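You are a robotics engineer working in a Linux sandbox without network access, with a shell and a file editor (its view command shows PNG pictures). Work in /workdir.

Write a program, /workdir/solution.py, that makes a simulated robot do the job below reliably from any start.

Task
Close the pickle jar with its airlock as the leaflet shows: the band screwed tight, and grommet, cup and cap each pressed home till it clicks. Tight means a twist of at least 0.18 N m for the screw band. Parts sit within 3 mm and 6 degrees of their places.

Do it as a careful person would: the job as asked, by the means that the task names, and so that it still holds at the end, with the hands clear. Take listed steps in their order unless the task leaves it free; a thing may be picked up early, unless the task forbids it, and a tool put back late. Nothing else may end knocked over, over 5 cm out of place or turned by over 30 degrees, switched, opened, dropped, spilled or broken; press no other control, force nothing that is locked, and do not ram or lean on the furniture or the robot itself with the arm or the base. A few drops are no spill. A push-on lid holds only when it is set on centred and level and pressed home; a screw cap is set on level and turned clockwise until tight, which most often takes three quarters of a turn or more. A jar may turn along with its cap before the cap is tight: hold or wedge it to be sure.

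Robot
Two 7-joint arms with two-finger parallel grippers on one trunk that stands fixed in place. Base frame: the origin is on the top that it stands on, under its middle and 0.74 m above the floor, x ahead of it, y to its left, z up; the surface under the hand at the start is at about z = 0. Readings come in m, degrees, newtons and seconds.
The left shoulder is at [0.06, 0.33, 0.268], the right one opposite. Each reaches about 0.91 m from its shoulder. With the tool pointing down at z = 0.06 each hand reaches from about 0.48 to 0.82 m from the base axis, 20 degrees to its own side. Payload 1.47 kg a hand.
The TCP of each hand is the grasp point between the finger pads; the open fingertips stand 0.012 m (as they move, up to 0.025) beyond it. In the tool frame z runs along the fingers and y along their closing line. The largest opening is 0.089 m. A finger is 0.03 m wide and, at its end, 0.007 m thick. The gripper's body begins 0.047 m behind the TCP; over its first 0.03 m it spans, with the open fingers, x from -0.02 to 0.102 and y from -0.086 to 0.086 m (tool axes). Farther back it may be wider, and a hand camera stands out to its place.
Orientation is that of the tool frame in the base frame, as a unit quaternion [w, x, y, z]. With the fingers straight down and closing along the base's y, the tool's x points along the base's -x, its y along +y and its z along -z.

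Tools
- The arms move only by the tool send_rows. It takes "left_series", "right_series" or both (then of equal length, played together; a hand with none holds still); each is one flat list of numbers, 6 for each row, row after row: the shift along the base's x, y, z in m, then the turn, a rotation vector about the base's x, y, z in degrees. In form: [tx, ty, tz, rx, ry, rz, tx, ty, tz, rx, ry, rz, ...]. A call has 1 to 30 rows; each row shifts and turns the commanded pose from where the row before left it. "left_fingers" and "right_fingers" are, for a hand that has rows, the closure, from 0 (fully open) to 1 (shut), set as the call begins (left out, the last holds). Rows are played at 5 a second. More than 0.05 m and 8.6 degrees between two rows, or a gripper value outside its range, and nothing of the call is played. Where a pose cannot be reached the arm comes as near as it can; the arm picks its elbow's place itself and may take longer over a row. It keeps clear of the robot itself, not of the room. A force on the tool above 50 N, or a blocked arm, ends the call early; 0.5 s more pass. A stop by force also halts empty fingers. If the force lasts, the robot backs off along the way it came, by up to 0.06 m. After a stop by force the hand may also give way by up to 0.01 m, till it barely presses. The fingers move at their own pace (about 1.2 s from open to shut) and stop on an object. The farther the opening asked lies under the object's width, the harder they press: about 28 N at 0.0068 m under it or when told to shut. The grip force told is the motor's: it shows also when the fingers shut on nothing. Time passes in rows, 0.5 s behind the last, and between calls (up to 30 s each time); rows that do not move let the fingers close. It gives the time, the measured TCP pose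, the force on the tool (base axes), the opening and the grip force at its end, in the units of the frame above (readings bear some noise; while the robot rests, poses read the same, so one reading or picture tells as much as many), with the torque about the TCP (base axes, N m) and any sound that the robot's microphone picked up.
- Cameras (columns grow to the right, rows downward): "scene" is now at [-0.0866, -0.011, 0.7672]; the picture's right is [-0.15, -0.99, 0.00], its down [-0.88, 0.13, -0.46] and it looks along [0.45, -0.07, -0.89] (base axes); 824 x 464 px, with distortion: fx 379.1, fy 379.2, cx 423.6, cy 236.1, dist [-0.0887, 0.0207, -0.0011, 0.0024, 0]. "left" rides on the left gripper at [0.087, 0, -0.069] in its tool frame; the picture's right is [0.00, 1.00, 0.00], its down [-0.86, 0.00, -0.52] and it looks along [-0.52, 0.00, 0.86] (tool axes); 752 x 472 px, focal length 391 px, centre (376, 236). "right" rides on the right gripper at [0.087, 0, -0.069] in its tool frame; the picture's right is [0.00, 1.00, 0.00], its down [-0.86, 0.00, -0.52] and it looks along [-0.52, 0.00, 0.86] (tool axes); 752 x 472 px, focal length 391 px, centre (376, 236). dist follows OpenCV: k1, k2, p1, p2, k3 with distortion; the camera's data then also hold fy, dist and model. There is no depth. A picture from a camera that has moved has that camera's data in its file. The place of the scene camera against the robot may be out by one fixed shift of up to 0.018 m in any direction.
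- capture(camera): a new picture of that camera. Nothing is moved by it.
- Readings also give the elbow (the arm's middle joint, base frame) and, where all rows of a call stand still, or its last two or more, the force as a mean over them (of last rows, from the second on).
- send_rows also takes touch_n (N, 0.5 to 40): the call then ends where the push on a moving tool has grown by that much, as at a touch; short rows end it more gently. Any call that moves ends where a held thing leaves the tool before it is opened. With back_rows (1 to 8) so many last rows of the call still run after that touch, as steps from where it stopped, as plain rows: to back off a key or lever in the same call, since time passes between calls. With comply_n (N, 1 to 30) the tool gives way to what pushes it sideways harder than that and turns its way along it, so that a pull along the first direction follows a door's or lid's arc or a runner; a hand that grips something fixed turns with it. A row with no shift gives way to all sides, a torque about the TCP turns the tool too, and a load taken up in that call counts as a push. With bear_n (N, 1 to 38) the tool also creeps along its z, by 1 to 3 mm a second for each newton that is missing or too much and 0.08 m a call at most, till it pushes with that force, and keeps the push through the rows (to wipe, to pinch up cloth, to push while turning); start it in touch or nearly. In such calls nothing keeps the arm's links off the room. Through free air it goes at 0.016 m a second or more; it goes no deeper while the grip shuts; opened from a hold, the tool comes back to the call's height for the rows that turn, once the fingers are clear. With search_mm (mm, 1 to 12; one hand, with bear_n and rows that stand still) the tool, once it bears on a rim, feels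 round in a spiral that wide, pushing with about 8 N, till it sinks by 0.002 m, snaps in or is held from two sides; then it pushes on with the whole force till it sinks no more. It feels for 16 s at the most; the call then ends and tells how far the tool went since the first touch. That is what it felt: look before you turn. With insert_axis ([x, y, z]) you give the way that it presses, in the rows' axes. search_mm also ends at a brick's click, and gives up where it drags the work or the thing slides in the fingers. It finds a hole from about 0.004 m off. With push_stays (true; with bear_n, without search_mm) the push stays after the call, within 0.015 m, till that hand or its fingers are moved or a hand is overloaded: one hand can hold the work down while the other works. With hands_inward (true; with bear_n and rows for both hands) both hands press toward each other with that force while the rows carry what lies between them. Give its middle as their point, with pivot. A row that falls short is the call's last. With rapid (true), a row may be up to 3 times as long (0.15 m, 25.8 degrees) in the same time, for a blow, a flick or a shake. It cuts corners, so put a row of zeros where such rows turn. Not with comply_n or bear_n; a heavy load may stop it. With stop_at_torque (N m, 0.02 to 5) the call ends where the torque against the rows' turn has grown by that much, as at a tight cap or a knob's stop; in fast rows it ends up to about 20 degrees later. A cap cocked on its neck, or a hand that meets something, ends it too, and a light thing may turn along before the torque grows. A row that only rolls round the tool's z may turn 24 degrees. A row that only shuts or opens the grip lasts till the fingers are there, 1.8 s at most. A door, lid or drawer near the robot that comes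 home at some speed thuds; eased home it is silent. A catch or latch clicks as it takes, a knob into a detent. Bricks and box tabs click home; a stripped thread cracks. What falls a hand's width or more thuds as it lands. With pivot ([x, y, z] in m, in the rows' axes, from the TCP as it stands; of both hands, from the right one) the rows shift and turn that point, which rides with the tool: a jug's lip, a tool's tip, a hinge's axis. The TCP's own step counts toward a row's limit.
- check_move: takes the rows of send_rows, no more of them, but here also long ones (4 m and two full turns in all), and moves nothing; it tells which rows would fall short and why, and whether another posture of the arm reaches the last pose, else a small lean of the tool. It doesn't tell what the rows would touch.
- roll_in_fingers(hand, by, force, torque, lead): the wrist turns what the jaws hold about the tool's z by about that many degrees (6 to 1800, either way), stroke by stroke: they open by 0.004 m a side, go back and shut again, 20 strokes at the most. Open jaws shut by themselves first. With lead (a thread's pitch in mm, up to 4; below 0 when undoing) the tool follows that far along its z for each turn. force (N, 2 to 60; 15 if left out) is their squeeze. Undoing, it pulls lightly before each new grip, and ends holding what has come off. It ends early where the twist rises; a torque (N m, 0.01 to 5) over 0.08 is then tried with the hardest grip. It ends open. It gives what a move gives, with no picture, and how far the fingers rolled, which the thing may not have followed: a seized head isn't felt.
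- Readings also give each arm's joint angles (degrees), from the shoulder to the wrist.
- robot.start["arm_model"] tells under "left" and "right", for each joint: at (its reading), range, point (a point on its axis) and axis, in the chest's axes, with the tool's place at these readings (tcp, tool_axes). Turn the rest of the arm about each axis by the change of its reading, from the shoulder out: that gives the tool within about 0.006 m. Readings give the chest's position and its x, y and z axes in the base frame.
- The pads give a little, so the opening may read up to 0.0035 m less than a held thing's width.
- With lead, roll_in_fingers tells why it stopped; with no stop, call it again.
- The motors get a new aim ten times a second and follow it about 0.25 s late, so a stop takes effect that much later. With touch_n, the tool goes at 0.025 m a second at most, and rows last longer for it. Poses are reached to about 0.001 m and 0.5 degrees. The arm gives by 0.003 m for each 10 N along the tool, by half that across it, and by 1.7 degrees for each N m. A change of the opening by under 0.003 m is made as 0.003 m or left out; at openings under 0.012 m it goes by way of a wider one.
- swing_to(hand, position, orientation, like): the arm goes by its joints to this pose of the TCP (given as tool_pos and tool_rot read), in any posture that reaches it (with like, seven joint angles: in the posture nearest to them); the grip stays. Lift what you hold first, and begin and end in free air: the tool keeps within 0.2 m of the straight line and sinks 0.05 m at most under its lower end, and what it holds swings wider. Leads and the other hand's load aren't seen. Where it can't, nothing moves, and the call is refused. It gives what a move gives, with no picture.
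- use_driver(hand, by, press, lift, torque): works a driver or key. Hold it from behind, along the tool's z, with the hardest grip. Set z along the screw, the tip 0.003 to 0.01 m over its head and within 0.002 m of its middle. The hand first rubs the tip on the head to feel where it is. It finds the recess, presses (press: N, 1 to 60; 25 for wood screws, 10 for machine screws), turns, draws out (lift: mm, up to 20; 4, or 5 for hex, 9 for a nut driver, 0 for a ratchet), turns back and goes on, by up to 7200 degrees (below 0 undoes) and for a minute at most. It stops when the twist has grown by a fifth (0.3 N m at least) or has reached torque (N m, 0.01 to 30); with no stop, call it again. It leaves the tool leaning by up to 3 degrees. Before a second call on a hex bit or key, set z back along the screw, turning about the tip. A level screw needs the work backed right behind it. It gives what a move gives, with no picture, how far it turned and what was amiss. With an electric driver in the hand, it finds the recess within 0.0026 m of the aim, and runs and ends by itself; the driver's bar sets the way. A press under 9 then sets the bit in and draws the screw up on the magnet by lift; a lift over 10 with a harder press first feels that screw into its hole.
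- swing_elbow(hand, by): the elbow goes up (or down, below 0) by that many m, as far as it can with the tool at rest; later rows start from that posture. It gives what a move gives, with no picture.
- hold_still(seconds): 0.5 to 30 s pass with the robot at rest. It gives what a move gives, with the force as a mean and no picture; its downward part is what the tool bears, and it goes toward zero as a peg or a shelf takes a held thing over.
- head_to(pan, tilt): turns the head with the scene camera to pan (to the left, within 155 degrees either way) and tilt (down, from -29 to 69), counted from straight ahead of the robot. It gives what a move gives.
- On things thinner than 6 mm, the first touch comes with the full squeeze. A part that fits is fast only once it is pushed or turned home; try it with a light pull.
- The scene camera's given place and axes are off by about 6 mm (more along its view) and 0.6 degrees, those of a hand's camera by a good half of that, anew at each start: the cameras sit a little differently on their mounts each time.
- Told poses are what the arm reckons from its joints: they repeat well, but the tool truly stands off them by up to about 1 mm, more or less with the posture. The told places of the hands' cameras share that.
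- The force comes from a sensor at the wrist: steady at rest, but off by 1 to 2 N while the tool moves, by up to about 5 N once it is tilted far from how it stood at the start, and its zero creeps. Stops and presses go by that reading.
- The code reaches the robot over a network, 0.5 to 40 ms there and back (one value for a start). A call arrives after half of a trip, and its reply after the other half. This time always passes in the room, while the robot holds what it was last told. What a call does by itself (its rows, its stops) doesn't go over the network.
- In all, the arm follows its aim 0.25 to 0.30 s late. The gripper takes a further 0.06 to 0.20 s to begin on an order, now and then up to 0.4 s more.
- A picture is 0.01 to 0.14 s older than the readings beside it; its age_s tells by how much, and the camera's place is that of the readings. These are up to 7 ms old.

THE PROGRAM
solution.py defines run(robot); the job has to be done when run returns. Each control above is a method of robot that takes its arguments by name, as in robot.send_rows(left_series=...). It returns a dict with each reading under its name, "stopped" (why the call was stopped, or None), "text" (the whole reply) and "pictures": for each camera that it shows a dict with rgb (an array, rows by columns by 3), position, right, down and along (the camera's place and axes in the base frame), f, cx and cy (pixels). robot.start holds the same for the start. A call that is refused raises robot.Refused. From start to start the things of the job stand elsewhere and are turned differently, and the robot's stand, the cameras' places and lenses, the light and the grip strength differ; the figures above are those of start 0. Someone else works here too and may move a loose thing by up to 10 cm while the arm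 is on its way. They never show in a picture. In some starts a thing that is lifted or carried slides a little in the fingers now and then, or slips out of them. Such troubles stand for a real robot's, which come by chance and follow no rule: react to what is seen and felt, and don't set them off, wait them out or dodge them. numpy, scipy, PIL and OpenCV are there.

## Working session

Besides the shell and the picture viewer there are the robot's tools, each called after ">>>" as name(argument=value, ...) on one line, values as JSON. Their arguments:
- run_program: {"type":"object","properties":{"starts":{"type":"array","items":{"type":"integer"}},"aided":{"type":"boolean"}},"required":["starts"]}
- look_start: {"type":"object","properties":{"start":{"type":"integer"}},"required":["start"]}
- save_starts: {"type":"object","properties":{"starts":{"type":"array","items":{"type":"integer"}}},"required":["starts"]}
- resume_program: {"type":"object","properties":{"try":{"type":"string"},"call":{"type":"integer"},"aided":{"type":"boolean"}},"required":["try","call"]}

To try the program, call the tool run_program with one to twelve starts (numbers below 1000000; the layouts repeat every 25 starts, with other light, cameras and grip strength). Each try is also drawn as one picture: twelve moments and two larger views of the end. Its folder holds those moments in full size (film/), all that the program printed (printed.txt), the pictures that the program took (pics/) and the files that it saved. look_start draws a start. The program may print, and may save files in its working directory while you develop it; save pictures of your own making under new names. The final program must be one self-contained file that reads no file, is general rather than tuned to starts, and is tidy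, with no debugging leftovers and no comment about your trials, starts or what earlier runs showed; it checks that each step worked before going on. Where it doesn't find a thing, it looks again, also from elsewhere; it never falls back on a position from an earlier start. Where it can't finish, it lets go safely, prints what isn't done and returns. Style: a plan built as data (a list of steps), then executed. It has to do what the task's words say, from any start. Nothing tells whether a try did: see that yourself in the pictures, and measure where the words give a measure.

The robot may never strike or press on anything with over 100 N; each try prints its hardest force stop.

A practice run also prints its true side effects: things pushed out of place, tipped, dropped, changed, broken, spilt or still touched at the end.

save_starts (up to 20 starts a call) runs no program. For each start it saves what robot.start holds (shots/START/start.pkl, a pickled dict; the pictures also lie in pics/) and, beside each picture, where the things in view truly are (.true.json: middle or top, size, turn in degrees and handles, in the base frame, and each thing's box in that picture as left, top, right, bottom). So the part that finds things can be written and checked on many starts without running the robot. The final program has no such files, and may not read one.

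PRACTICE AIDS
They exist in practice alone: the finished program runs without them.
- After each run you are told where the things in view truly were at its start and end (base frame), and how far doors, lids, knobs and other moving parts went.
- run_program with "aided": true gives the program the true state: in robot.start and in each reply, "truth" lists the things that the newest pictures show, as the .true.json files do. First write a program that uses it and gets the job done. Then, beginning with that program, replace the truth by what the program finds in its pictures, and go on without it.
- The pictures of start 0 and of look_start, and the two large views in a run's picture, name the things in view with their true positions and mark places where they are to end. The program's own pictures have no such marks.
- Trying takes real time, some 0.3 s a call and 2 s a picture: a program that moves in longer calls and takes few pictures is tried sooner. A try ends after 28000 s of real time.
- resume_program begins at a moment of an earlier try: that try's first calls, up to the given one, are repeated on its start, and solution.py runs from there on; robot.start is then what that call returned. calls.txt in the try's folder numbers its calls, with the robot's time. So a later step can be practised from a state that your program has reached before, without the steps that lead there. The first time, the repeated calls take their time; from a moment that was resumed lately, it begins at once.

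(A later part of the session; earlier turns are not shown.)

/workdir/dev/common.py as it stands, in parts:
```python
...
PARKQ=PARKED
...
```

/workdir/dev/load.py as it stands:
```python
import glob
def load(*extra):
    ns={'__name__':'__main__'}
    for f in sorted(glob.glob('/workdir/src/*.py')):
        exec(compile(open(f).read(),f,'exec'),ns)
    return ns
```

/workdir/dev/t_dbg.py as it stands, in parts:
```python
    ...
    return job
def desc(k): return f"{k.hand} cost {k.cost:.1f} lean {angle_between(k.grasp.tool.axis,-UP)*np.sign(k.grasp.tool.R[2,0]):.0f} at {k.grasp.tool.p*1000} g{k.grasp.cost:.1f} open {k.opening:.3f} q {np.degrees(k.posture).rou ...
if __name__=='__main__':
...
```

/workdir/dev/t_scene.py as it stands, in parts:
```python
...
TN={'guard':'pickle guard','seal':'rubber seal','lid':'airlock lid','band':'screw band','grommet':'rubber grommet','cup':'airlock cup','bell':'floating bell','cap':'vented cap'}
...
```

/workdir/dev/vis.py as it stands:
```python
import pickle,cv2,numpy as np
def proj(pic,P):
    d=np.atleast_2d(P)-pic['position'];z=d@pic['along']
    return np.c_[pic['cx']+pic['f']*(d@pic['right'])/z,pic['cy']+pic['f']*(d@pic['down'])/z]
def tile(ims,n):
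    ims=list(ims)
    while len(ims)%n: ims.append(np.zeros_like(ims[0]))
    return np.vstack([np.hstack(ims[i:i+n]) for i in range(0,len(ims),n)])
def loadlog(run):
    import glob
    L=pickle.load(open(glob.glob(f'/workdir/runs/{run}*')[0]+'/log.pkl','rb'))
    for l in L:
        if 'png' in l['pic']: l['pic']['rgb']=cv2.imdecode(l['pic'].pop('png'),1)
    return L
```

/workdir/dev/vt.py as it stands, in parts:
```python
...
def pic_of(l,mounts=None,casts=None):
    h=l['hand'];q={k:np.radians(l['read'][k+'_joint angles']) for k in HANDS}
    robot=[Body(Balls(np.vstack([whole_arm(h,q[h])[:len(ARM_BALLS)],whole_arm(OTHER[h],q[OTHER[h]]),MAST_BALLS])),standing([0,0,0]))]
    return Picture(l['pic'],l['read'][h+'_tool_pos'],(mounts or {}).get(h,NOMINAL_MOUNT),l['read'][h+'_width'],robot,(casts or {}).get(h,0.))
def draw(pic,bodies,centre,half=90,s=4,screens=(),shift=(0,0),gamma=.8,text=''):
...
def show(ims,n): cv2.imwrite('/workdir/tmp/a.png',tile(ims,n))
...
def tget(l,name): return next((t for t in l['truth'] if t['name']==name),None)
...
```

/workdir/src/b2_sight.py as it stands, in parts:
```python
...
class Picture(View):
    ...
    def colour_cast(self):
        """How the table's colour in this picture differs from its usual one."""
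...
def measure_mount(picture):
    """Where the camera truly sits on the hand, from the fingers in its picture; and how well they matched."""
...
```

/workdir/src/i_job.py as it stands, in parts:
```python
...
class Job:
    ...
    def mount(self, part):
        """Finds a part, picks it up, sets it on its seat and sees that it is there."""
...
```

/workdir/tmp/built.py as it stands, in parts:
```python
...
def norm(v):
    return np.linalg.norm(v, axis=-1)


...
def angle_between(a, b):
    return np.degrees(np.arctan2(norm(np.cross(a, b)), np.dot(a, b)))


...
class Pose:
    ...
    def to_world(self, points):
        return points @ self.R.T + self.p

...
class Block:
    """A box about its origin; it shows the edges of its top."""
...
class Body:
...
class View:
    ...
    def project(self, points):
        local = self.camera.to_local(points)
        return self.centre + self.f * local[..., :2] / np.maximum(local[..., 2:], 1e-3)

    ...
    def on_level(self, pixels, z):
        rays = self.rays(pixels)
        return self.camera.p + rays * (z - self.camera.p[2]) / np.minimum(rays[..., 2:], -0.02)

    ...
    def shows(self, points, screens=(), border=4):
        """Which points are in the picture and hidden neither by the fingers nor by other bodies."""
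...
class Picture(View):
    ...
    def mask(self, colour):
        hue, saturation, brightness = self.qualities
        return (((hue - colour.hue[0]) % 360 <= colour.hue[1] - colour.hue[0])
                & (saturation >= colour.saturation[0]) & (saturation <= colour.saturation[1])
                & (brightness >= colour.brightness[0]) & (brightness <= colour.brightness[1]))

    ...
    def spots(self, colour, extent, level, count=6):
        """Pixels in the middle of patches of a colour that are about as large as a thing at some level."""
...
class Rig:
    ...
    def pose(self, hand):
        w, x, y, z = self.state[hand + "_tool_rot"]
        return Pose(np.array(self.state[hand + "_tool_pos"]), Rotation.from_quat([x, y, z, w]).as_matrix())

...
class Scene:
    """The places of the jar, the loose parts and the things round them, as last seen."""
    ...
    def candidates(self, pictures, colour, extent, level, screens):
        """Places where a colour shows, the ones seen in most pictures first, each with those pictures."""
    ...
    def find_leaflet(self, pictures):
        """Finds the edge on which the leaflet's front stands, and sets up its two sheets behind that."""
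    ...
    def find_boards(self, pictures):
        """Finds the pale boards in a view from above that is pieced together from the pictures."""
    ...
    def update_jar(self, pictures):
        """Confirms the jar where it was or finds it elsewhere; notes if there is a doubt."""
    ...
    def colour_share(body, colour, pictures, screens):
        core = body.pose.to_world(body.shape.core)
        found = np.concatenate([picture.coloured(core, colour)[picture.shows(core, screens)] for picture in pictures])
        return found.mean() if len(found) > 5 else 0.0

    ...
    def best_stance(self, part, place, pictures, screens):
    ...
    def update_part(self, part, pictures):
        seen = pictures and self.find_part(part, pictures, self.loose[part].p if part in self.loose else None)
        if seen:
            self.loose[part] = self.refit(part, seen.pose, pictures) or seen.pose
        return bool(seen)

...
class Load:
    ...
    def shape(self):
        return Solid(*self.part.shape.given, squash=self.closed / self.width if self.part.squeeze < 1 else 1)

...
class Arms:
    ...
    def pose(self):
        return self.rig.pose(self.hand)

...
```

View /workdir/tmp/a.png

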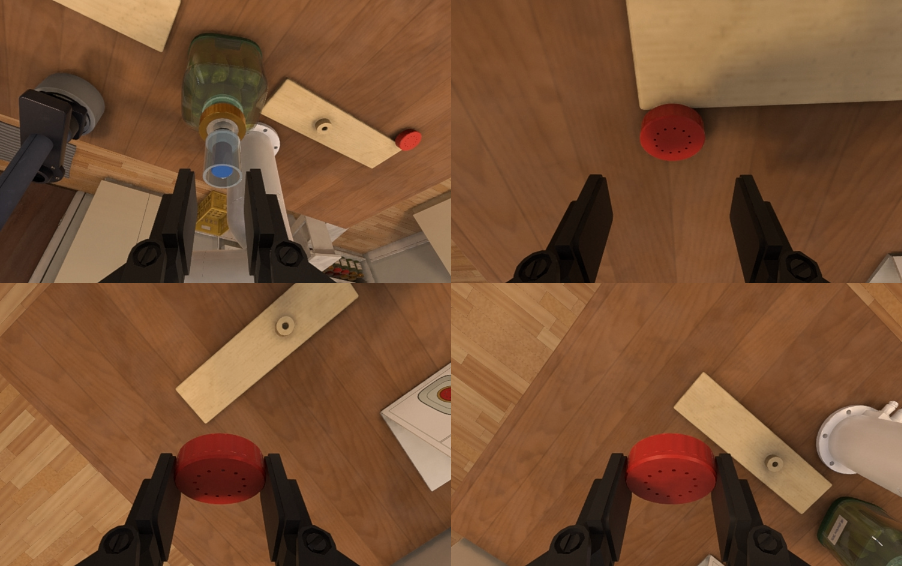

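```bash
cd /workdir && cat src/b2_sight.py | sed -n 1,190p; cat dev/t_scene.py dev/common.py | head -50
```

```text
# ----------------------------------------------------------------------------------------------
# Pictures, and fitting a shape's edges to them
# ----------------------------------------------------------------------------------------------
NOMINAL_MOUNT = Pose(np.array([0.0867, 0, -0.06925]),
                     Rotation.from_matrix([[0, -.856, -.517], [1, 0, 0], [0, -.517, .856]]).as_matrix())


TABLE_TONE = np.log([139.0, 95.5, 60.5])
GREY = np.array([0.07, -0.11])


@dataclass(frozen=True)
class Colour:
    """Bounds on hue (degrees), saturation and brightness; the first two are of log(red/green) and log(blue/green)."""
    hue: tuple = (-180, 180)
    saturation: tuple = (0, 9)
    brightness: tuple = (0, 999)


class View:
    """A hand's camera at some pose of the tool: what it would see, and where."""

    def __init__(self, tool, mount, width, lens, robot=()):
        self.tool, self.camera, self.width = tool, tool @ mount, width
        self.f, self.centre = lens["f"], np.array([lens["cx"], lens["cy"]]) - 0.5
        self.size = np.array(lens["rgb"].shape[1::-1])
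        self.screens = [*finger_blocks(tool, width), *robot]

    def project(self, points):
        local = self.camera.to_local(points)
        return self.centre + self.f * local[..., :2] / np.maximum(local[..., 2:], 1e-3)

    def rays(self, pixels):
        flat = (np.asarray(pixels) - self.centre) / self.f
        return unit(np.concatenate([flat, np.ones_like(flat[..., :1])], -1) @ self.camera.R.T)

    def on_level(self, pixels, z):
        rays = self.rays(pixels)
        return self.camera.p + rays * (z - self.camera.p[2]) / np.minimum(rays[..., 2:], -0.02)

    def pixel_size(self, point):
        return max(self.camera.to_local(point)[2], 0.08) / self.f

    def shows(self, points, screens=(), border=4):
        """Which points are in the picture and hidden neither by the fingers nor by other bodies."""
        pixels = self.project(points)
        shown = ((pixels > border) & (pixels < self.size - border)).all(-1)
        for screen in (*self.screens, *screens):
            if shown.any() and screen.may_hide(points, self.camera.p):
                shown &= ~screen.hides(points, self.camera.p)
        return shown


class Picture(View):
    """One shot of a hand's camera, with its colours and their gradients."""

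    def __init__(self, shot, tool_place, mount, width, robot=(), cast=0.0):
        axes = Rotation.from_matrix(np.c_[shot["right"], shot["down"], shot["along"]]).as_matrix()
        super().__init__(Pose(np.array(tool_place), axes @ NOMINAL_MOUNT.R.T), mount, width, shot, robot)
        self.rgb = cv2.GaussianBlur(np.asarray(shot["rgb"], np.float32), (0, 0), 0.6)
        self.tone = np.log(cv2.GaussianBlur(self.rgb, (0, 0), 0.8) + 8) - np.float32(cast)
        warm, blue = (self.tone[..., k] - self.tone[..., 1] - np.float32(grey) for k, grey in zip((0, 2), GREY))
        self.qualities = np.degrees(np.arctan2(blue, warm)), np.hypot(warm, blue), np.exp(self.tone.max(2)) - 8
        grain = (2 + 0.02 * cv2.blur(self.rgb.max(2), (5, 5)))[..., None]
        gx, gy = (cv2.Sobel(self.rgb, cv2.CV_32F, *order, scale=0.125) / grain for order in ((1, 0), (0, 1)))
        self.tensor = np.dstack([(gx * gx).sum(2), (gx * gy).sum(2), (gy * gy).sum(2)])

    def colour_cast(self):
        """How the table's colour in this picture differs from its usual one."""
        off, cast = (self.tone[::4, ::4] - TABLE_TONE).reshape(-1, 3), np.zeros(3)
        for _ in range(4):
            alike = (norm(off - cast - (off - cast)[:, 1:2]) < 0.12) & (np.abs(off[:, 1] - cast[1]) < 0.4)
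            if alike.mean() > 0.1:
                cast = np.median(off[alike], 0)
        return cast

    def mask(self, colour):
        hue, saturation, brightness = self.qualities
        return (((hue - colour.hue[0]) % 360 <= colour.hue[1] - colour.hue[0])
                & (saturation >= colour.saturation[0]) & (saturation <= colour.saturation[1])
                & (brightness >= colour.brightness[0]) & (brightness <= colour.brightness[1]))

    def coloured(self, points, colour):
        """For each point, whether the picture has a colour there."""
        columns, rows = np.clip(np.rint(self.project(points)), 0, self.size - 1).astype(int).T
        return self.mask(colour)[rows, columns]

    def spots(self, colour, extent, level, count=6):
        """Pixels in the middle of patches of a colour that are about as large as a thing at some level."""
        mask = cv2.morphologyEx(np.float32(self.mask(colour)), cv2.MORPH_OPEN, np.ones((2, 2), np.uint8))
        side = int(np.clip(0.55 * extent / self.pixel_size(self.on_level(self.centre, level)), 4, 110)) * 2 + 1
        inner, outer = (cv2.blur(mask, (s, s), borderType=cv2.BORDER_CONSTANT) for s in (side, 2 * side + 1))
        response, found = inner - 0.9 * np.maximum(4 * outer - inner, 0) / 3, []
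        while len(found) < count and response.max() > 0.06:
            row, column = np.unravel_index(response.argmax(), response.shape)
            top, left = max(row - side // 2, 0), max(column - side // 2, 0)
            rows, columns = np.nonzero(mask[top:row + side // 2 + 1, left:column + side // 2 + 1])
            found.append(np.array([left + columns.mean(), top + rows.mean()]))
            cv2.circle(response, (int(column), int(row)), side, 0, -1)
        return found

    def contrast(self, pixels, normals):
        """Strength of edges that run across the normals (one normal for each row of pixels); 1 is faint."""
        xx, xy, yy = np.moveaxis(cv2.remap(self.tensor, pixels.astype(np.float32), None, cv2.INTER_LINEAR), -1, 0)
        nx, ny = normals[:, :1], normals[:, 1:]
        head_on = nx * nx * xx + 2 * nx * ny * xy + ny * ny * yy
        return np.sqrt(np.maximum(head_on - 3 * (xx + yy - head_on), 0))


class Outline:
    """The edges that a body should show in a picture: points, their pixels and the normals there."""

    def __init__(self, body, picture, screens, spacing=3.0):
        pose = body.pose
        points, directions = body.shape.edges(pose.to_local(picture.camera.p), spacing * picture.pixel_size(pose.p))
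        points, directions = pose.to_world(points), directions @ pose.R.T
        shown = np.flatnonzero(picture.shows(points, screens)) if len(points) else np.zeros(0, int)
        shown = np.sort(shown[np.unique(picture.project(points[shown]) // (spacing - 0.5) @ [1, 1000], True)[1]])
        self.picture, self.points = picture, points[shown]
        self.pixels = picture.project(self.points)
        self.normals = unit(picture.project(self.points + 1e-4 * directions[shown]) - self.pixels)[:, ::-1] * [1, -1]

    def __len__(self):
        return len(self.points)

    def best_shift(self, reach):
        """The shift in pixels, within a reach, at which the outline lies best on the picture's edges."""
        steps = np.arange(-np.ceil(reach), np.ceil(reach) + 1, 1 + reach // 14)
        shifts = np.stack(np.meshgrid(steps, steps), -1).reshape(-1, 2)
        some = slice(None, None, 1 + len(self) // 120)
        contrast = self.picture.contrast(self.pixels[some, None] + shifts, self.normals[some])
        merit = (contrast / (contrast + 2)).mean(0) * (1 - 0.1 * (norm(shifts) / reach) ** 2)
        return shifts[merit.argmax()], merit.max()

    def crossings(self, shift, reach):
        """Offsets and strengths of the edges met along each normal."""
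        steps = np.arange(-np.ceil(reach) - 1, np.ceil(reach) + 2)
        c = self.picture.contrast((self.pixels + shift)[:, None] + steps[:, None] * self.normals[:, None], self.normals)
        before, here, after = c[:, :-2], c[:, 1:-1], c[:, 2:]
        peak = (here > before) & (here >= after)
        fine = np.where(peak, 0.5 * (before - after) / np.minimum(before - 2 * here + after, -1e-6), 0)
        return steps[1:-1] + fine + (self.normals @ shift)[:, None], peak * here ** 2 / (here ** 2 + 1)

    def slopes(self, origin):
        """How far each pixel moves along its normal as the body shifts, and as it turns about an origin."""
        camera = self.picture.camera
        local = camera.to_local(self.points)
        by_shift = np.c_[self.normals, -(self.normals * local[:, :2]).sum(1) / local[:, 2]]
        by_shift = (by_shift * self.picture.f / local[:, 2:]) @ camera.R.T
        return np.c_[by_shift, np.cross(self.points - origin, by_shift)]


@dataclass
class Fit:
    pose: Pose
    support: float   # share of the expected edge points that were found
    count: int       # number of expected edge points
    shifts: list     # what each picture was off by, in pixels

    @property
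    def merit(self):
        return (self.support - 0.5) * self.count


def leeway(shift=(10, 10, 10), tilt=(20, 20, 0.01)):
    """How far a pose may be off: mm along and degrees about its own axes."""
    return np.r_[np.array(shift) * MM, np.radians(tilt)]


def fit(body, pictures, slack, screens=(), reach=3 * MM, wobble=0.8 * MM, swell=0.1 * MM):
    """Moves a body from its assumed pose till its edges lie on those in the pictures.

    `slack` is the leeway of the assumed pose and `reach` how far to search. Each picture may be shifted
    against the others by about `wobble`, and may show the body's outline wider or narrower by `swell`.
    """
    start = pose = body.pose
    sizes = np.array([picture.pixel_size(pose.p) for picture in pictures])
    play = np.array([wobble * (len(pictures) > 1)] * 2 + [swell]) / sizes[:, None] + 1e-4
    axes = np.eye(6 + play.size)
    axes[:3, :3] = axes[3:6, 3:6] = start.R
    prior = axes @ np.diag(np.r_[slack, play.ravel()] ** -2.0) @ axes.T
    x, found = np.zeros(len(axes)), np.zeros(0)
    stages = [(3.5, 3.0, 2.5)] * int(reach > 4 * MM) + [(2.5, 2.5, 1.8), (2.0, 1.4, 1.0), (1.2, 0.9, 0.8), (0.8, 0.8)]
    for stage, widths in enumerate(stages):
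        rows, offsets, strengths, aims = [], [], [], []
        for k, picture in enumerate(pictures):
            outline, own = Outline(Body(body.shape, pose), picture, screens), slice(6 + 3 * k, 9 + 3 * k)
            if len(outline) < 8:
from vt import *
np.set_printoptions(precision=1,suppress=True,linewidth=150)
TN={'guard':'pickle guard','seal':'rubber seal','lid':'airlock lid','band':'screw band','grommet':'rubber grommet','cup':'airlock cup','bell':'floating bell','cap':'vented cap'}
def setup(run):
    L,M=load_run(run);S=[l for l in L if l['tag'].startswith('survey')]
    casts={h:pic_of([l for l in S if l['hand']==h][1]).colour_cast() for h in HANDS}
    P=[pic_of(l,M,casts) for l in S];T={}
    for l in S:
        for t in l['truth']: T.setdefault(t['name'],t)
    return L,M,casts,P,T
if __name__=='__main__':
  for run in ALL[int(sys.argv[1])::2]:
    L,M,casts,P,T=setup(run);sc=Scene();t0=time.time();out=run[4:]
    sc.find_leaflet(P);t=T['airlock leaflet'];c=(sc.leaflet[0].pose.p+sc.leaflet[1].pose.p)/2
    out+=f" leaf {(c-t['centre'])[:2]*1000} {np.degrees(np.arctan2(sc.leaflet[0].pose.R[1,0],sc.leaflet[0].pose.R[0,0]))-90-t['yaw']:.0f} w{sc.leaflet[0].shape.half[1]*2:.2f}"
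    ok=sc.find_jar(P);t=T['pickle jar']
    out+=f" jar {(sc.jar.p-t['centre'])[:2]*1000} {(np.degrees(np.arctan2(sc.jar.R[1,0],sc.jar.R[0,0]))-t['yaw']+45)%90-45:.0f}" if ok else ' NOJAR'
    sc.find_boards(P)
    out+=' boards '+' '.join('S' if b.shape is SOCKET else '%.1f'%min(norm((b.pose.p-T[n]['centre'])[:2])*1000 for n in('lid board','airlock board') if n in T) for b in sc.boards)+' t%.1f\n    '%(time.time()-t0)
    for part in PARTS:
        f=sc.find_part(part,P);t=T.get(TN[part.name])
        if f is None: out+=f' {part.name} NONE';continue
        sc.loose[part]=f.pose
        e=norm(f.pose.p-t['centre'])*1000;da=f.pose.tilt-t['tilt']
        out+=f" {part.name} {e:.1f}/{da:.0f}/{f.support:.2f}"+('!!' if e>4 or abs(da)>10 else '')
    out+='\n   near'
    for part in PARTS:
        ls=[l for l in L if l['tag'].startswith(TN[part.name])]
        if len(ls)<2: continue
        t=tget(ls[0],TN[part.name]);f=sc.find_part(part,[pic_of(l,M,casts) for l in ls],np.array(t['centre']))
        if f is None: out+=f' {part.name} NONE';continue
        e=norm(f.pose.p-t['centre'])*1000;da=f.pose.tilt-t['tilt']
        out+=f" {part.name} {e:.1f}/{da:.0f}/{f.support:.2f}"+('!!' if e>2.5 or abs(da)>5 else '')
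    print(out,' t%.1f'%(time.time()-t0),flush=True)
import sys,pickle,time
sys.path.insert(0,'/workdir/dev')
from load import load
globals().update({k:v for k,v in load().items() if not k.startswith('__')})
PARKQ=PARKED
CAMP=np.array([.087,0,-.069]);CAMA=np.array([-.518,0,.855])
def brief(rig,h):
    L=rig.state
    ex=' | '.join(l for l in rig.reply['text'].split('\n') if not l.startswith(('time_s','left_','right_','chest','head pan','left joints allow','right joints allow')))
    return f"t={L['time_s']} p={L[h+'_tool_pos']} F={L[h+'_force']} M={L[h+'_moment']} w={L[h+'_width']} g={L[h+'_gripper_force']} {ex}"
def truth_obstacles(truth,skip=()):
    obs=[]
    for t in truth:
        if t['name'] in skip or 'yaw' not in t: continue
        c=np.array(t['centre']);R=turn(UP,t['yaw']);half=np.array(t['size'])/2
        if t['tilt']>5: half=np.array([half.max(),half.max(),(t['foot_top_z'][1]-t['foot_top_z'][0])/2])
```

```bash
cd /workdir/dev && cat > t11.py <<'E'
from vt import *
L=loadlog('035_start14')
ims=[]
for l in L:
    t=tget(l,'rubber grommet')
    if t and (l['call']<20 or 188<l['call']<300 or 560<l['call']<600):
        p=pic_of(l);u=p.project(np.array(t['centre']))
        if 20<u[0]<730 and 20<u[1]<450: ims.append(draw(p,[],t['centre'],half=50,s=2,text=str(l['call'])+l['tag'][-12:]))
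show(ims[:18],6)
E
OMP_NUM_THREADS=1 python t11.py; head -3 ../runs/035_start14/log.txt
```

```text
[0|0] == survey cpu 0
[19|36] survey jar [ 238.6 -164.6] sure True err [0.6 0.4] yaw 89.0 [] 3 {'left': 0.9, 'right': 0.95}
[23|52] locate_jar jar [ 238.6 -164.4] sure True err [0.6 0.6] yaw 89.0
```

View /workdir/tmp/a.png

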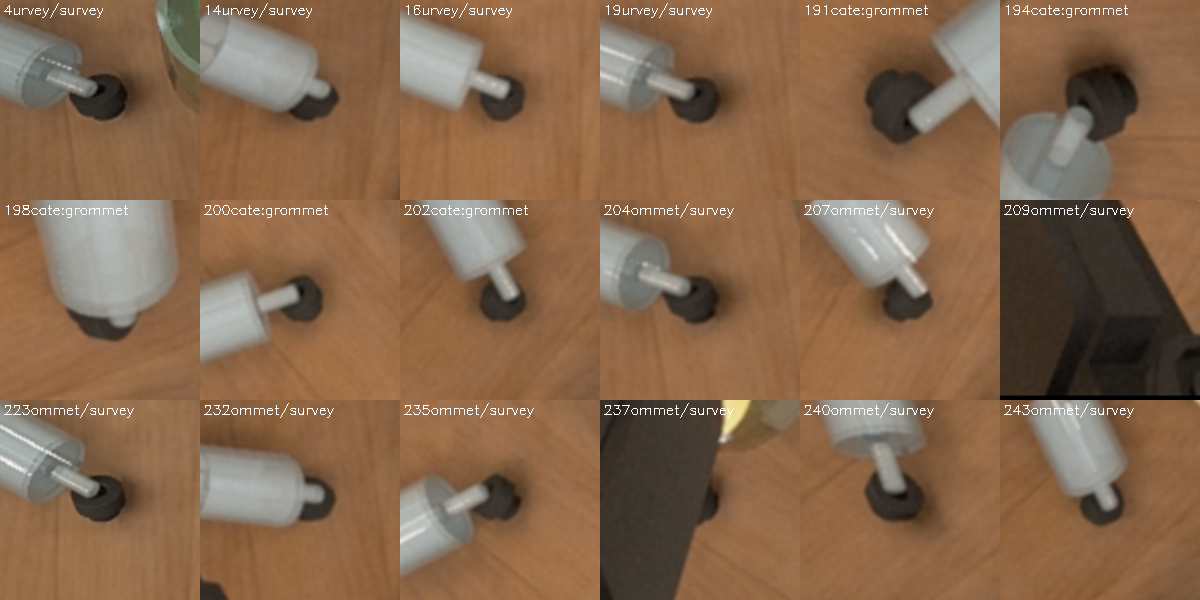

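```bash
cd /workdir && sed -n 190,229p src/b2_sight.py; cd dev && cat > rp.py <<'E'
"""replay helpers for full runs"""
from vt import *
from t_scene import TN
np.set_printoptions(precision=1,suppress=True,linewidth=160)
class Run:
    def __init__(s,run):
        s.L=loadlog(run);f=f'/workdir/tmp/rp_{run}.pkl';L=s.L
        S=[l for l in L if l['tag']=='/survey/survey']
        s.casts={h:pic_of([l for l in S if l['hand']==h][0]).colour_cast() for h in HANDS}
        if not os.path.exists(f):
            M={h:max((measure_mount(pic_of(l)) for l in [l for l in S if l['hand']==h][:2]),key=lambda r:r[1])[0] for h in HANDS}
            sc=Scene();P=[pic_of(l,M,s.casts) for l in S]
            sc.find_leaflet(P);sc.update_jar(P);sc.find_boards(P)
            for p in PARTS: sc.update_part(p,P)
            pickle.dump(dict(M={h:(m.p,m.R) for h,m in M.items()},jar=(sc.jar.p,sc.jar.R),leaf=[(b.shape.half*2,b.pose.p,b.pose.R) for b in sc.leaflet],boards=[(b.shape is BOARD,b.pose.p,b.pose.R) for b in sc.boards],loose={p.name:(v.p,v.R) for p,v in sc.loose.items()}),open(f,'wb'))
        s.d=pickle.load(open(f,'rb'));s.M={h:Pose(*v) for h,v in s.d['M'].items()}
    def scene(s,upto=None,sc=None):
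        d=s.d;sc=sc or Scene()
        sc.jar=Pose(*d['jar']);sc.jar_is_sure=True;sc.leaflet=[Body(Block(*h),Pose(p,R)) for h,p,R in d['leaf']]
        sc.boards=[Body(BOARD if b else SOCKET,Pose(p,R)) for b,p,R in d['boards']];sc.loose={p:Pose(*d['loose'][p.name]) for p in PARTS if p.name in d['loose']}
        for p in PARTS[:PARTS.index(upto) if upto else 0]:
            sc.mount(p)
            if p is BAND: sc.mounted[p]-=.007
        return sc
    def entries(s,a,b): return [l for l in s.L if a<=l['call']<=b]
    def pics(s,a,b): return [pic_of(l,s.M,s.casts) for l in s.entries(a,b)]
    def truth(s,part,a,b): return next(t for l in s.entries(a,b) if (t:=tget(l,TN[part.name])))
    def job(s,upto=None):
        class R: start={**{h+'_joint angles':np.degrees(PARKQ) for h in HANDS},**{h+'_width':OPEN for h in HANDS},'pictures':{l['hand']:l['pic'] for l in s.L}}
        job=Job(R());s.scene(upto,job.scene);job.eyes.mounts={h:(s.M[h],1) for h in HANDS};return job
def desc(k): return f"{k.hand} cost {k.cost:.1f} lean {angle_between(k.grasp.tool.axis,-UP)*np.sign(k.grasp.tool.R[2,0]):.0f} at {k.grasp.tool.p*1000} g{k.grasp.cost:.1f} open {k.opening:.3f} q {np.degrees(k.posture).round()}"
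E
cat > t11.py <<'E'
from rp import *
for run,part,sets in (('035_start14',GROMMET,[(191,198),(200,202),(204,221)]),('035_start11',SEAL,[(85,87),(89,104),(158,164)])):
    r=Run(run);sc=r.scene(part);print(run,sc.loose[part].p*1000,sc.loose[part].tilt)
    for a,b in sets:
        P=r.pics(a,b);t=r.truth(part,a,b);print(a,b,len(P),'true',np.array(t['centre'])*1000,t['tilt'])
        screens=sc.screens(part)
        for level in (0.017,part.seat):
            for place,showing in sc.candidates(P,part.colour,part.shape.extent,level,screens)[:5]:
                if norm((place-t['centre'])[:2])<.05:
                    showing=sorted(showing,key=lambda p:norm(p.camera.p-place))[:3]
                    seen=sc.best_stance(part,place,showing,screens)
                    print('   ',level,place*1000,len(showing),'->',seen.pose.p*1000,'%.0f sup %.2f n %d col %.2f'%(seen.pose.tilt,seen.support,seen.count,sc.colour_share(Body(part.shape,seen.pose),part.colour,showing,screens)))
E
OMP_NUM_THREADS=1 python t11.py
```

```text
            if len(outline) < 8:
                continue
            shift = outline.best_shift(reach / sizes[k])[0] if stage == 0 and reach else x[own][:2]
            offset, strength = outline.crossings(shift, 2.7 * widths[0])
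            spokes = outline.pixels - outline.pixels.mean(0)
            row = np.zeros((len(outline), len(x)))
            row[:, :6] = outline.slopes(pose.p)
            row[:, own] = np.c_[outline.normals, (spokes * outline.normals).sum(1) / norm(spokes).mean()]
            rows.append(row)
            offsets.append(offset + (row[:, :6] @ x[:6])[:, None])
            strengths.append(strength)
            aims.append(row @ x + outline.normals @ (shift - x[own][:2]))
        if not rows:
            return Fit(start, 0.0, 0, np.zeros((len(pictures), 2)))
        rows, offsets, strengths, aims = (np.concatenate(a) for a in (rows, offsets, strengths, aims))
        for width in widths:
            weights = strengths * np.exp(-0.5 * ((offsets - aims[:, None]) / width) ** 2)
            chosen = np.arange(len(rows)), weights.argmax(1)
            found, weighted = weights[chosen], rows.T * weights[chosen] / (1.3 * width) ** 2
            x = np.linalg.solve(weighted @ rows + prior, weighted @ offsets[chosen])
            aims = rows @ x
        pose = start.turned(from_rotvec(x[3:6])).shifted(x[:3])
    return Fit(pose, float(found.mean()), len(found), x[6:].reshape(-1, 3)[:, :2])


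FINGER_EDGES = np.array([  # silhouette lines of a finger in mm: across it, out from its pad, and from its tip
    [(16.03, 6.84, -3), (16.03, 6.84, -16)], [(15.78, 3, -2.33), (15.78, 6, -2.33)],
    [(-10, -.07, -1.5), (10, -.07, -1.5)], [(-14.45, 0, -6), (-14.45, 0, -30)],
    [(7.44, 10.5, -11.15), (7.44, 12.5, -11.15)], [(7.9, 13.81, -14), (7.9, 13.81, -24)]]) * MM


def measure_mount(picture):
    """Where the camera truly sits on the hand, from the fingers in its picture; and how well they matched."""
    edges = FINGER_EDGES + [0, picture.width / 2, fingertip(picture.width)]
    fingers = Wires(NOMINAL_MOUNT.to_local(np.vstack([edges, edges * [1, -1, 1]])))
    view = copy(picture)
    view.camera, view.screens = Pose(np.zeros(3), np.eye(3)), []
    best = max((fit(Body(fingers, view.camera.shifted(depth * MM * UP)), [view], leeway((4, 4, 4), (.25, .25, .25)),
                    reach=0.009, swell=0) for depth in (-10, -5, 0, 5, 10)), key=lambda result: result.support)
    return NOMINAL_MOUNT @ best.pose.inverse(), best.support
035_start14 [ 301.5 -312.    10.1] 54.89058126132411
191 198 3 true [ 301. -312.   10.] 56
    0.017 [ 301.8 -311.6   17. ] 1 -> [ 299.6 -308.6    8.9] 47 sup 0.43 n 75 col 0.75
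    0.159 [ 314.7 -334.   159. ] 1 -> [ 312.8 -334.9  161. ] 80 sup 0.24 n 130 col 0.12
200 202 2 true [ 301. -312.   10.] 56
204 221 6 true [ 301. -312.   10.] 56
035_start11 [279.9 -15.    8.7] 21.35224495893055
85 87 2 true [ 225. -171.  156.] 109
    0.139 [ 222.6 -172.3  157.2] 2 -> [ 225.1 -168.9  157.8] 57 sup 0.42 n 199 col 0.57
89 104 5 true [ 225. -171.  156.] 109
    0.139 [ 223.5 -172.7  157.6] 2 -> [ 223.  -175.2  154.1] 91 sup 0.38 n 356 col 0.61
158 164 4 true [ 225. -171.  156.] 109
    0.139 [ 223.7 -172.5  157.3] 3 -> [ 224.7 -170.9  155.9] 122 sup 0.42 n 575 col 0.96
```

```bash
cd /workdir/dev && cat > t12.py <<'E'
from rp import *
import glob
runs=[g.split('/')[-1] for g in sorted(glob.glob('/workdir/runs/03[35]_*'))]
for run in runs[int(sys.argv[1])::2]:
    r=Run(run);out=run[4:]+' cast '+str(np.round(r.casts['right']*100).astype(int))
    for part in (GROMMET,LID,CUP):
        if part.name not in r.d['loose']: out+=' none';continue
        pose=Pose(*r.d['loose'][part.name]);V=[]
        for l in r.L:
            if l['tag']=='/survey/survey':
                p=pic_of(l,r.M,r.casts);core=pose.to_world(part.shape.core);ok=p.shows(core)
                if ok.mean()>.9:
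                    c,w=np.rint(p.project(core[ok])).astype(int).T;V.append(np.array([q[w,c] for q in p.qualities]).T)
        V=np.vstack(V);out+=f"  {part.name} s {np.round(np.percentile(V[:,1],[25,50,75])*100).astype(int)} b {np.percentile(V[:,2],[25,50,75]).astype(int)}"
    print(out,flush=True)
E
(OMP_NUM_THREADS=1 python t12.py 0 & OMP_NUM_THREADS=1 python t12.py 1; wait) | sort
```

```text
start0 cast [-4 -7 -7]  grommet s [6 7 9] b [30 42 44]  lid s [2 2 4] b [161 189 224]  cup s [ 9 15 18] b [124 154 162]
start1 cast [ 6 10 13]  grommet s [ 6  7 10] b [33 42 51]  lid s [1 2 3] b [197 222 251]  cup s [ 6 13 16] b [119 145 165]
start10 cast [-11 -13 -13]  grommet s [4 5 8] b [35 40 45]  lid s [2 3 4] b [165 206 236]  cup s [ 7 13 16] b [131 147 170]
start11 cast [ 1  8 14]  grommet s [ 7  9 10] b [42 47 51]  lid s [2 3 5] b [150 188 228]  cup s [ 7 13 16] b [111 128 154]
start12 cast [-1 -1 -1]  grommet s [3 4 6] b [35 42 45]  lid s [2 3 4] b [163 192 226]  cup s [10 14 16] b [135 155 164]
start13 cast [ -8 -10 -11]  grommet s [4 5 7] b [34 43 50]  lid s [1 2 4] b [162 197 237]  cup s [11 14 17] b [127 147 172]
start14 cast [-1 -3 -3]  grommet s [4 7 9] b [35 39 68]  lid s [1 2 4] b [159 195 227]  cup s [ 9 13 16] b [118 139 160]
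start15 cast [-5  7 10]  grommet s [6 7 9] b [41 48 56]  lid s [4 5 6] b [195 225 235]  cup s [ 8 13 15] b [140 162 174]
start16 cast [-1 -2 -1]  grommet s [5 6 8] b [33 38 43]  lid s [1 2 3] b [185 208 233]  cup s [ 8 14 16] b [125 142 156]
start3 cast [-17 -12  -9]  grommet s [6 8 9] b [29 42 45]  lid s [2 3 5] b [162 194 231] none
start4 cast [-3 -5 -4]  grommet s [4 5 8] b [36 45 52]  lid s [2 3 4] b [166 189 222]  cup s [ 8 13 16] b [127 145 160]
start5 cast [-2 -7 -9]  grommet s [5 7 8] b [31 34 40]  lid s [1 2 3] b [188 214 240]  cup s [10 13 15] b [124 142 153]
start6 cast [-11 -10 -11]  grommet s [4 6 7] b [37 46 50]  lid s [1 3 4] b [165 197 233]  cup s [ 9 13 16] b [141 152 160]
start7 cast [11 12 15]  grommet s [4 5 7] b [33 40 43]  lid s [1 2 3] b [163 205 234]  cup s [10 13 15] b [130 147 163]
start8 cast [-4 -4 -2]  grommet s [ 5  6 10] b [34 42 47]  lid s [1 2 3] b [163 189 221]  cup s [ 5 13 17] b [130 153 164]
start9 cast [-1  1 -1]  grommet s [ 7  9 11] b [34 42 46]  lid s [2 3 5] b [135 177 222]  cup s [11 15 17] b [122 135 150]
```

```bash
cd /workdir && cat src/b1_shapes.py | sed -n 1,125p
```

```text
# ----------------------------------------------------------------------------------------------
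# Shapes: each tells its distance from points, what it hides, and which edges it shows to an eye
# ----------------------------------------------------------------------------------------------
def box_distance(points, half, rounding=0.0):
    d = np.abs(points) - (np.asarray(half) - rounding)
    return norm(np.maximum(d, 0)) + np.minimum(d.max(-1), 0) - rounding


def span_between(start, step, low, high):
    """The shares of a step between which a coordinate lies within two bounds."""
    step = np.where(np.abs(step) < 1e-9, 1e-9, step)
    a, b = (low - start) / step, (high - start) / step
    return np.maximum(np.minimum(a, b), 0), np.minimum(np.maximum(a, b), 1)


def points_along(segments, spacing):
    """Evenly spaced points on straight segments, and their directions."""
    points, directions = [np.zeros((0, 3))], [np.zeros((0, 3))]
    for a, b in segments:
        count = int(np.clip(norm(b - a) / spacing, 1, 60))
        points.append(a + (b - a) * ((np.arange(count) + 0.5) / count)[:, None])
        directions.append(np.tile(unit(b - a), (count, 1)))
    return np.vstack(points), np.vstack(directions)


class Solid:
    """A body of revolution about z, made of tubes: inner radius, outer radius, bottom and top in mm.

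    Its origin is halfway up. `squash` scales it along y, as a soft part is between the fingers.
    """

    def __init__(self, *tubes, squash=1.0):
        self.given, self.scale = tubes, np.array([1, squash, 1])
        self.tubes = np.array(tubes, float) * MM
        self.height, self.radius = self.tubes[:, 3].max(), self.tubes[:, 1].max()
        self.tubes[:, 2:] -= self.height / 2
        filled = {(r, z): self.filled_quarters(r, z) for r in np.unique(self.tubes[:, :2])
                  for z in np.unique(self.tubes[:, 2:]) if r > 0}
        ridges = np.array([corner for corner, count in filled.items() if count == 1])
        self.creases = [corner for corner, count in filled.items()
                        if count == 1 or count == 3 and norm(ridges - corner).min() > 1.5 * MM]
        levels = np.unique(self.tubes[:, 2:])
        self.walls = [(self.tubes[(self.tubes[:, 2] <= a) & (self.tubes[:, 3] >= b), 1].max(), a, b)
                      for a, b in zip(levels, levels[1:]) if b - a > 1.5 * MM]
        ring = np.array([heading(a) for a in range(0, 360, 15)])
        self.hull = np.vstack([ring * tube[1] + UP * z for tube in self.tubes for z in tube[2:]]) * self.scale
        self.core = np.vstack([ring * (max(inner, outer / 3) + outer) / 2 + UP * (bottom + top) / 2
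                               for inner, outer, bottom, top in self.tubes]) * self.scale
        self.middle = np.average([(a + b) / 2 for _, a, b in self.walls],
                                 weights=[r * r * (b - a) for r, a, b in self.walls]) * UP
        self.extent = max(2 * self.radius, self.height)

    def filled_quarters(self, r, z):
        around = [(r + dr, 0, z + dz) for dr in (-2e-5, 2e-5) for dz in (-2e-5, 2e-5)]
        return int((self.distance(np.array(around)) < 0).sum())

    def distance(self, points):
        r, z = norm(points[..., :2] / self.scale[:2])[..., None], points[..., 2:]
        inner, outer, bottom, top = self.tubes.T
        dr, dz = np.maximum(np.where(inner > 0, inner - r, -1), r - outer), np.maximum(bottom - z, z - top)
        return (np.hypot(np.maximum(dr, 0), np.maximum(dz, 0)) + np.minimum(np.maximum(dr, dz), 0)).min(-1)

    def hides(self, points, eye, margin):
        start, step = points / self.scale, (eye - points) / self.scale
        nearest = -(start[:, :2] * step[:, :2]).sum(1) / ((step[:, :2] ** 2).sum(1) + 1e-12)
        hidden = np.zeros(len(points), bool)
        for inner, outer, bottom, top in self.tubes:
            a, b = span_between(start[:, 2], step[:, 2], bottom - margin, top + margin)
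            ra, rb, least = (norm(start[:, :2] + s[:, None] * step[:, :2]) for s in (a, b, np.clip(nearest, a, b)))
            hidden |= (a < b) & (least < outer + margin) & (np.maximum(ra, rb) > inner - margin)
        return hidden

    def edges(self, eye, spacing):
        flat = (eye / self.scale)[:2]
        bearing, sides = np.degrees(np.arctan2(flat[1], flat[0])), []
        for r, bottom, top in self.walls:
            if norm(flat) > r:
                for sign in (-1, 1):
                    side = r * heading(bearing + sign * np.degrees(np.arccos(r / norm(flat))))
                    sides.append((side + bottom * UP, side + top * UP))
        points, directions = ([part] for part in points_along(sides, spacing))
        for r, z in self.creases:
            a = np.linspace(0, 2 * np.pi, int(np.clip(2 * np.pi * r / spacing, 16, 120)), endpoint=False)
            points.append(np.c_[r * np.cos(a), r * np.sin(a), z + 0 * a])
            directions.append(np.c_[-np.sin(a), np.cos(a), 0 * a])
        points, directions = np.vstack(points) * self.scale, np.vstack(directions) * self.scale
        seen = ~self.hides(points, eye, -0.15 * MM)
        return points[seen], directions[seen]


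class Block:
    """A box about its origin; it shows the edges of its top."""

    def __init__(self, *size):
        self.half = np.array(size) / 2
        self.hull = self.half * [(x, y, z) for z in (1, -1) for x, y in ((1, 1), (1, -1), (-1, -1), (-1, 1))]

    def distance(self, points):
        return box_distance(points, self.half)

    def hides(self, points, eye, margin):
        a, b = span_between(points, eye - points, -self.half - margin, self.half + margin)
        return a.max(1) < b.min(1)

    def edges(self, eye, spacing):
        return points_along(zip(self.hull[:4], np.roll(self.hull[:4], 1, 0)), spacing)


class Flask:
    """A convex body on its origin, with rounded-square sections (half width and height in mm); it shows its silhouette."""

    def __init__(self, *sections, squareness=4.5):
        self.sections, self.squareness = np.array(sections) * MM, squareness
        ring = np.array([heading(a) for a in range(0, 360, 6)])
        ring /= self.spread(ring)[:, None]
        self.hull = np.vstack([ring * half + UP * z for half, z in self.sections])
        self.bounds = Solid(*[(0, 1.1 * a[0], a[1], b[1]) for a, b in zip(sections, sections[1:])])

    def spread(self, points):
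        return (np.abs(points[..., :2]) ** self.squareness).sum(-1) ** (1 / self.squareness)

    def distance(self, points):
        half, z = self.sections.T
```

```bash
cd /workdir/dev && cat > t11.py <<'E'
from rp import *
r=Run('035_start14');part=GROMMET;sc=r.scene(part);ims=[]
print({p.name:(v.p*1000,round(v.tilt)) for p,v in sc.loose.items()})
for p in r.pics(191,204):
    u=p.project(np.array([.301,-.312,.01]));S=p.spots(part.colour,part.shape.extent,.017)
    print(u,[ (s.round(),bool(p.shows(p.on_level(s,.017)[None],sc.screens(part))[0])) for s in S if norm(s-u)<25],len(S))
    im=p.rgb[...,::-1].astype(np.uint8).copy();im[p.mask(part.colour)]=(255,0,255)
    for s in S: cv2.circle(im,tuple(s.astype(int).tolist()),12,(0,255,0),2)
    ims.append(cv2.resize(im,None,fx=.55,fy=.55))
show(ims,3)
E
OMP_NUM_THREADS=1 python t11.py
```

```text
{'grommet': (array([ 301.5, -312. ,   10.1]), 55), 'cup': (array([ 281.2, -341.3,   18.9]), 90), 'bell': (array([ 182.3, -440.5,   25.2]), 0), 'cap': (array([ 171.9, -570.1,   14.3]), 23)}
[376.6 235.4] [(array([375., 237.]), True)] 6
[375.7 235.6] [] 6
[378.4 235.5] [] 6
[375.6 238.9] [] 6
[375.1 236.2] [] 6
[148.5 176.2] [] 6
```

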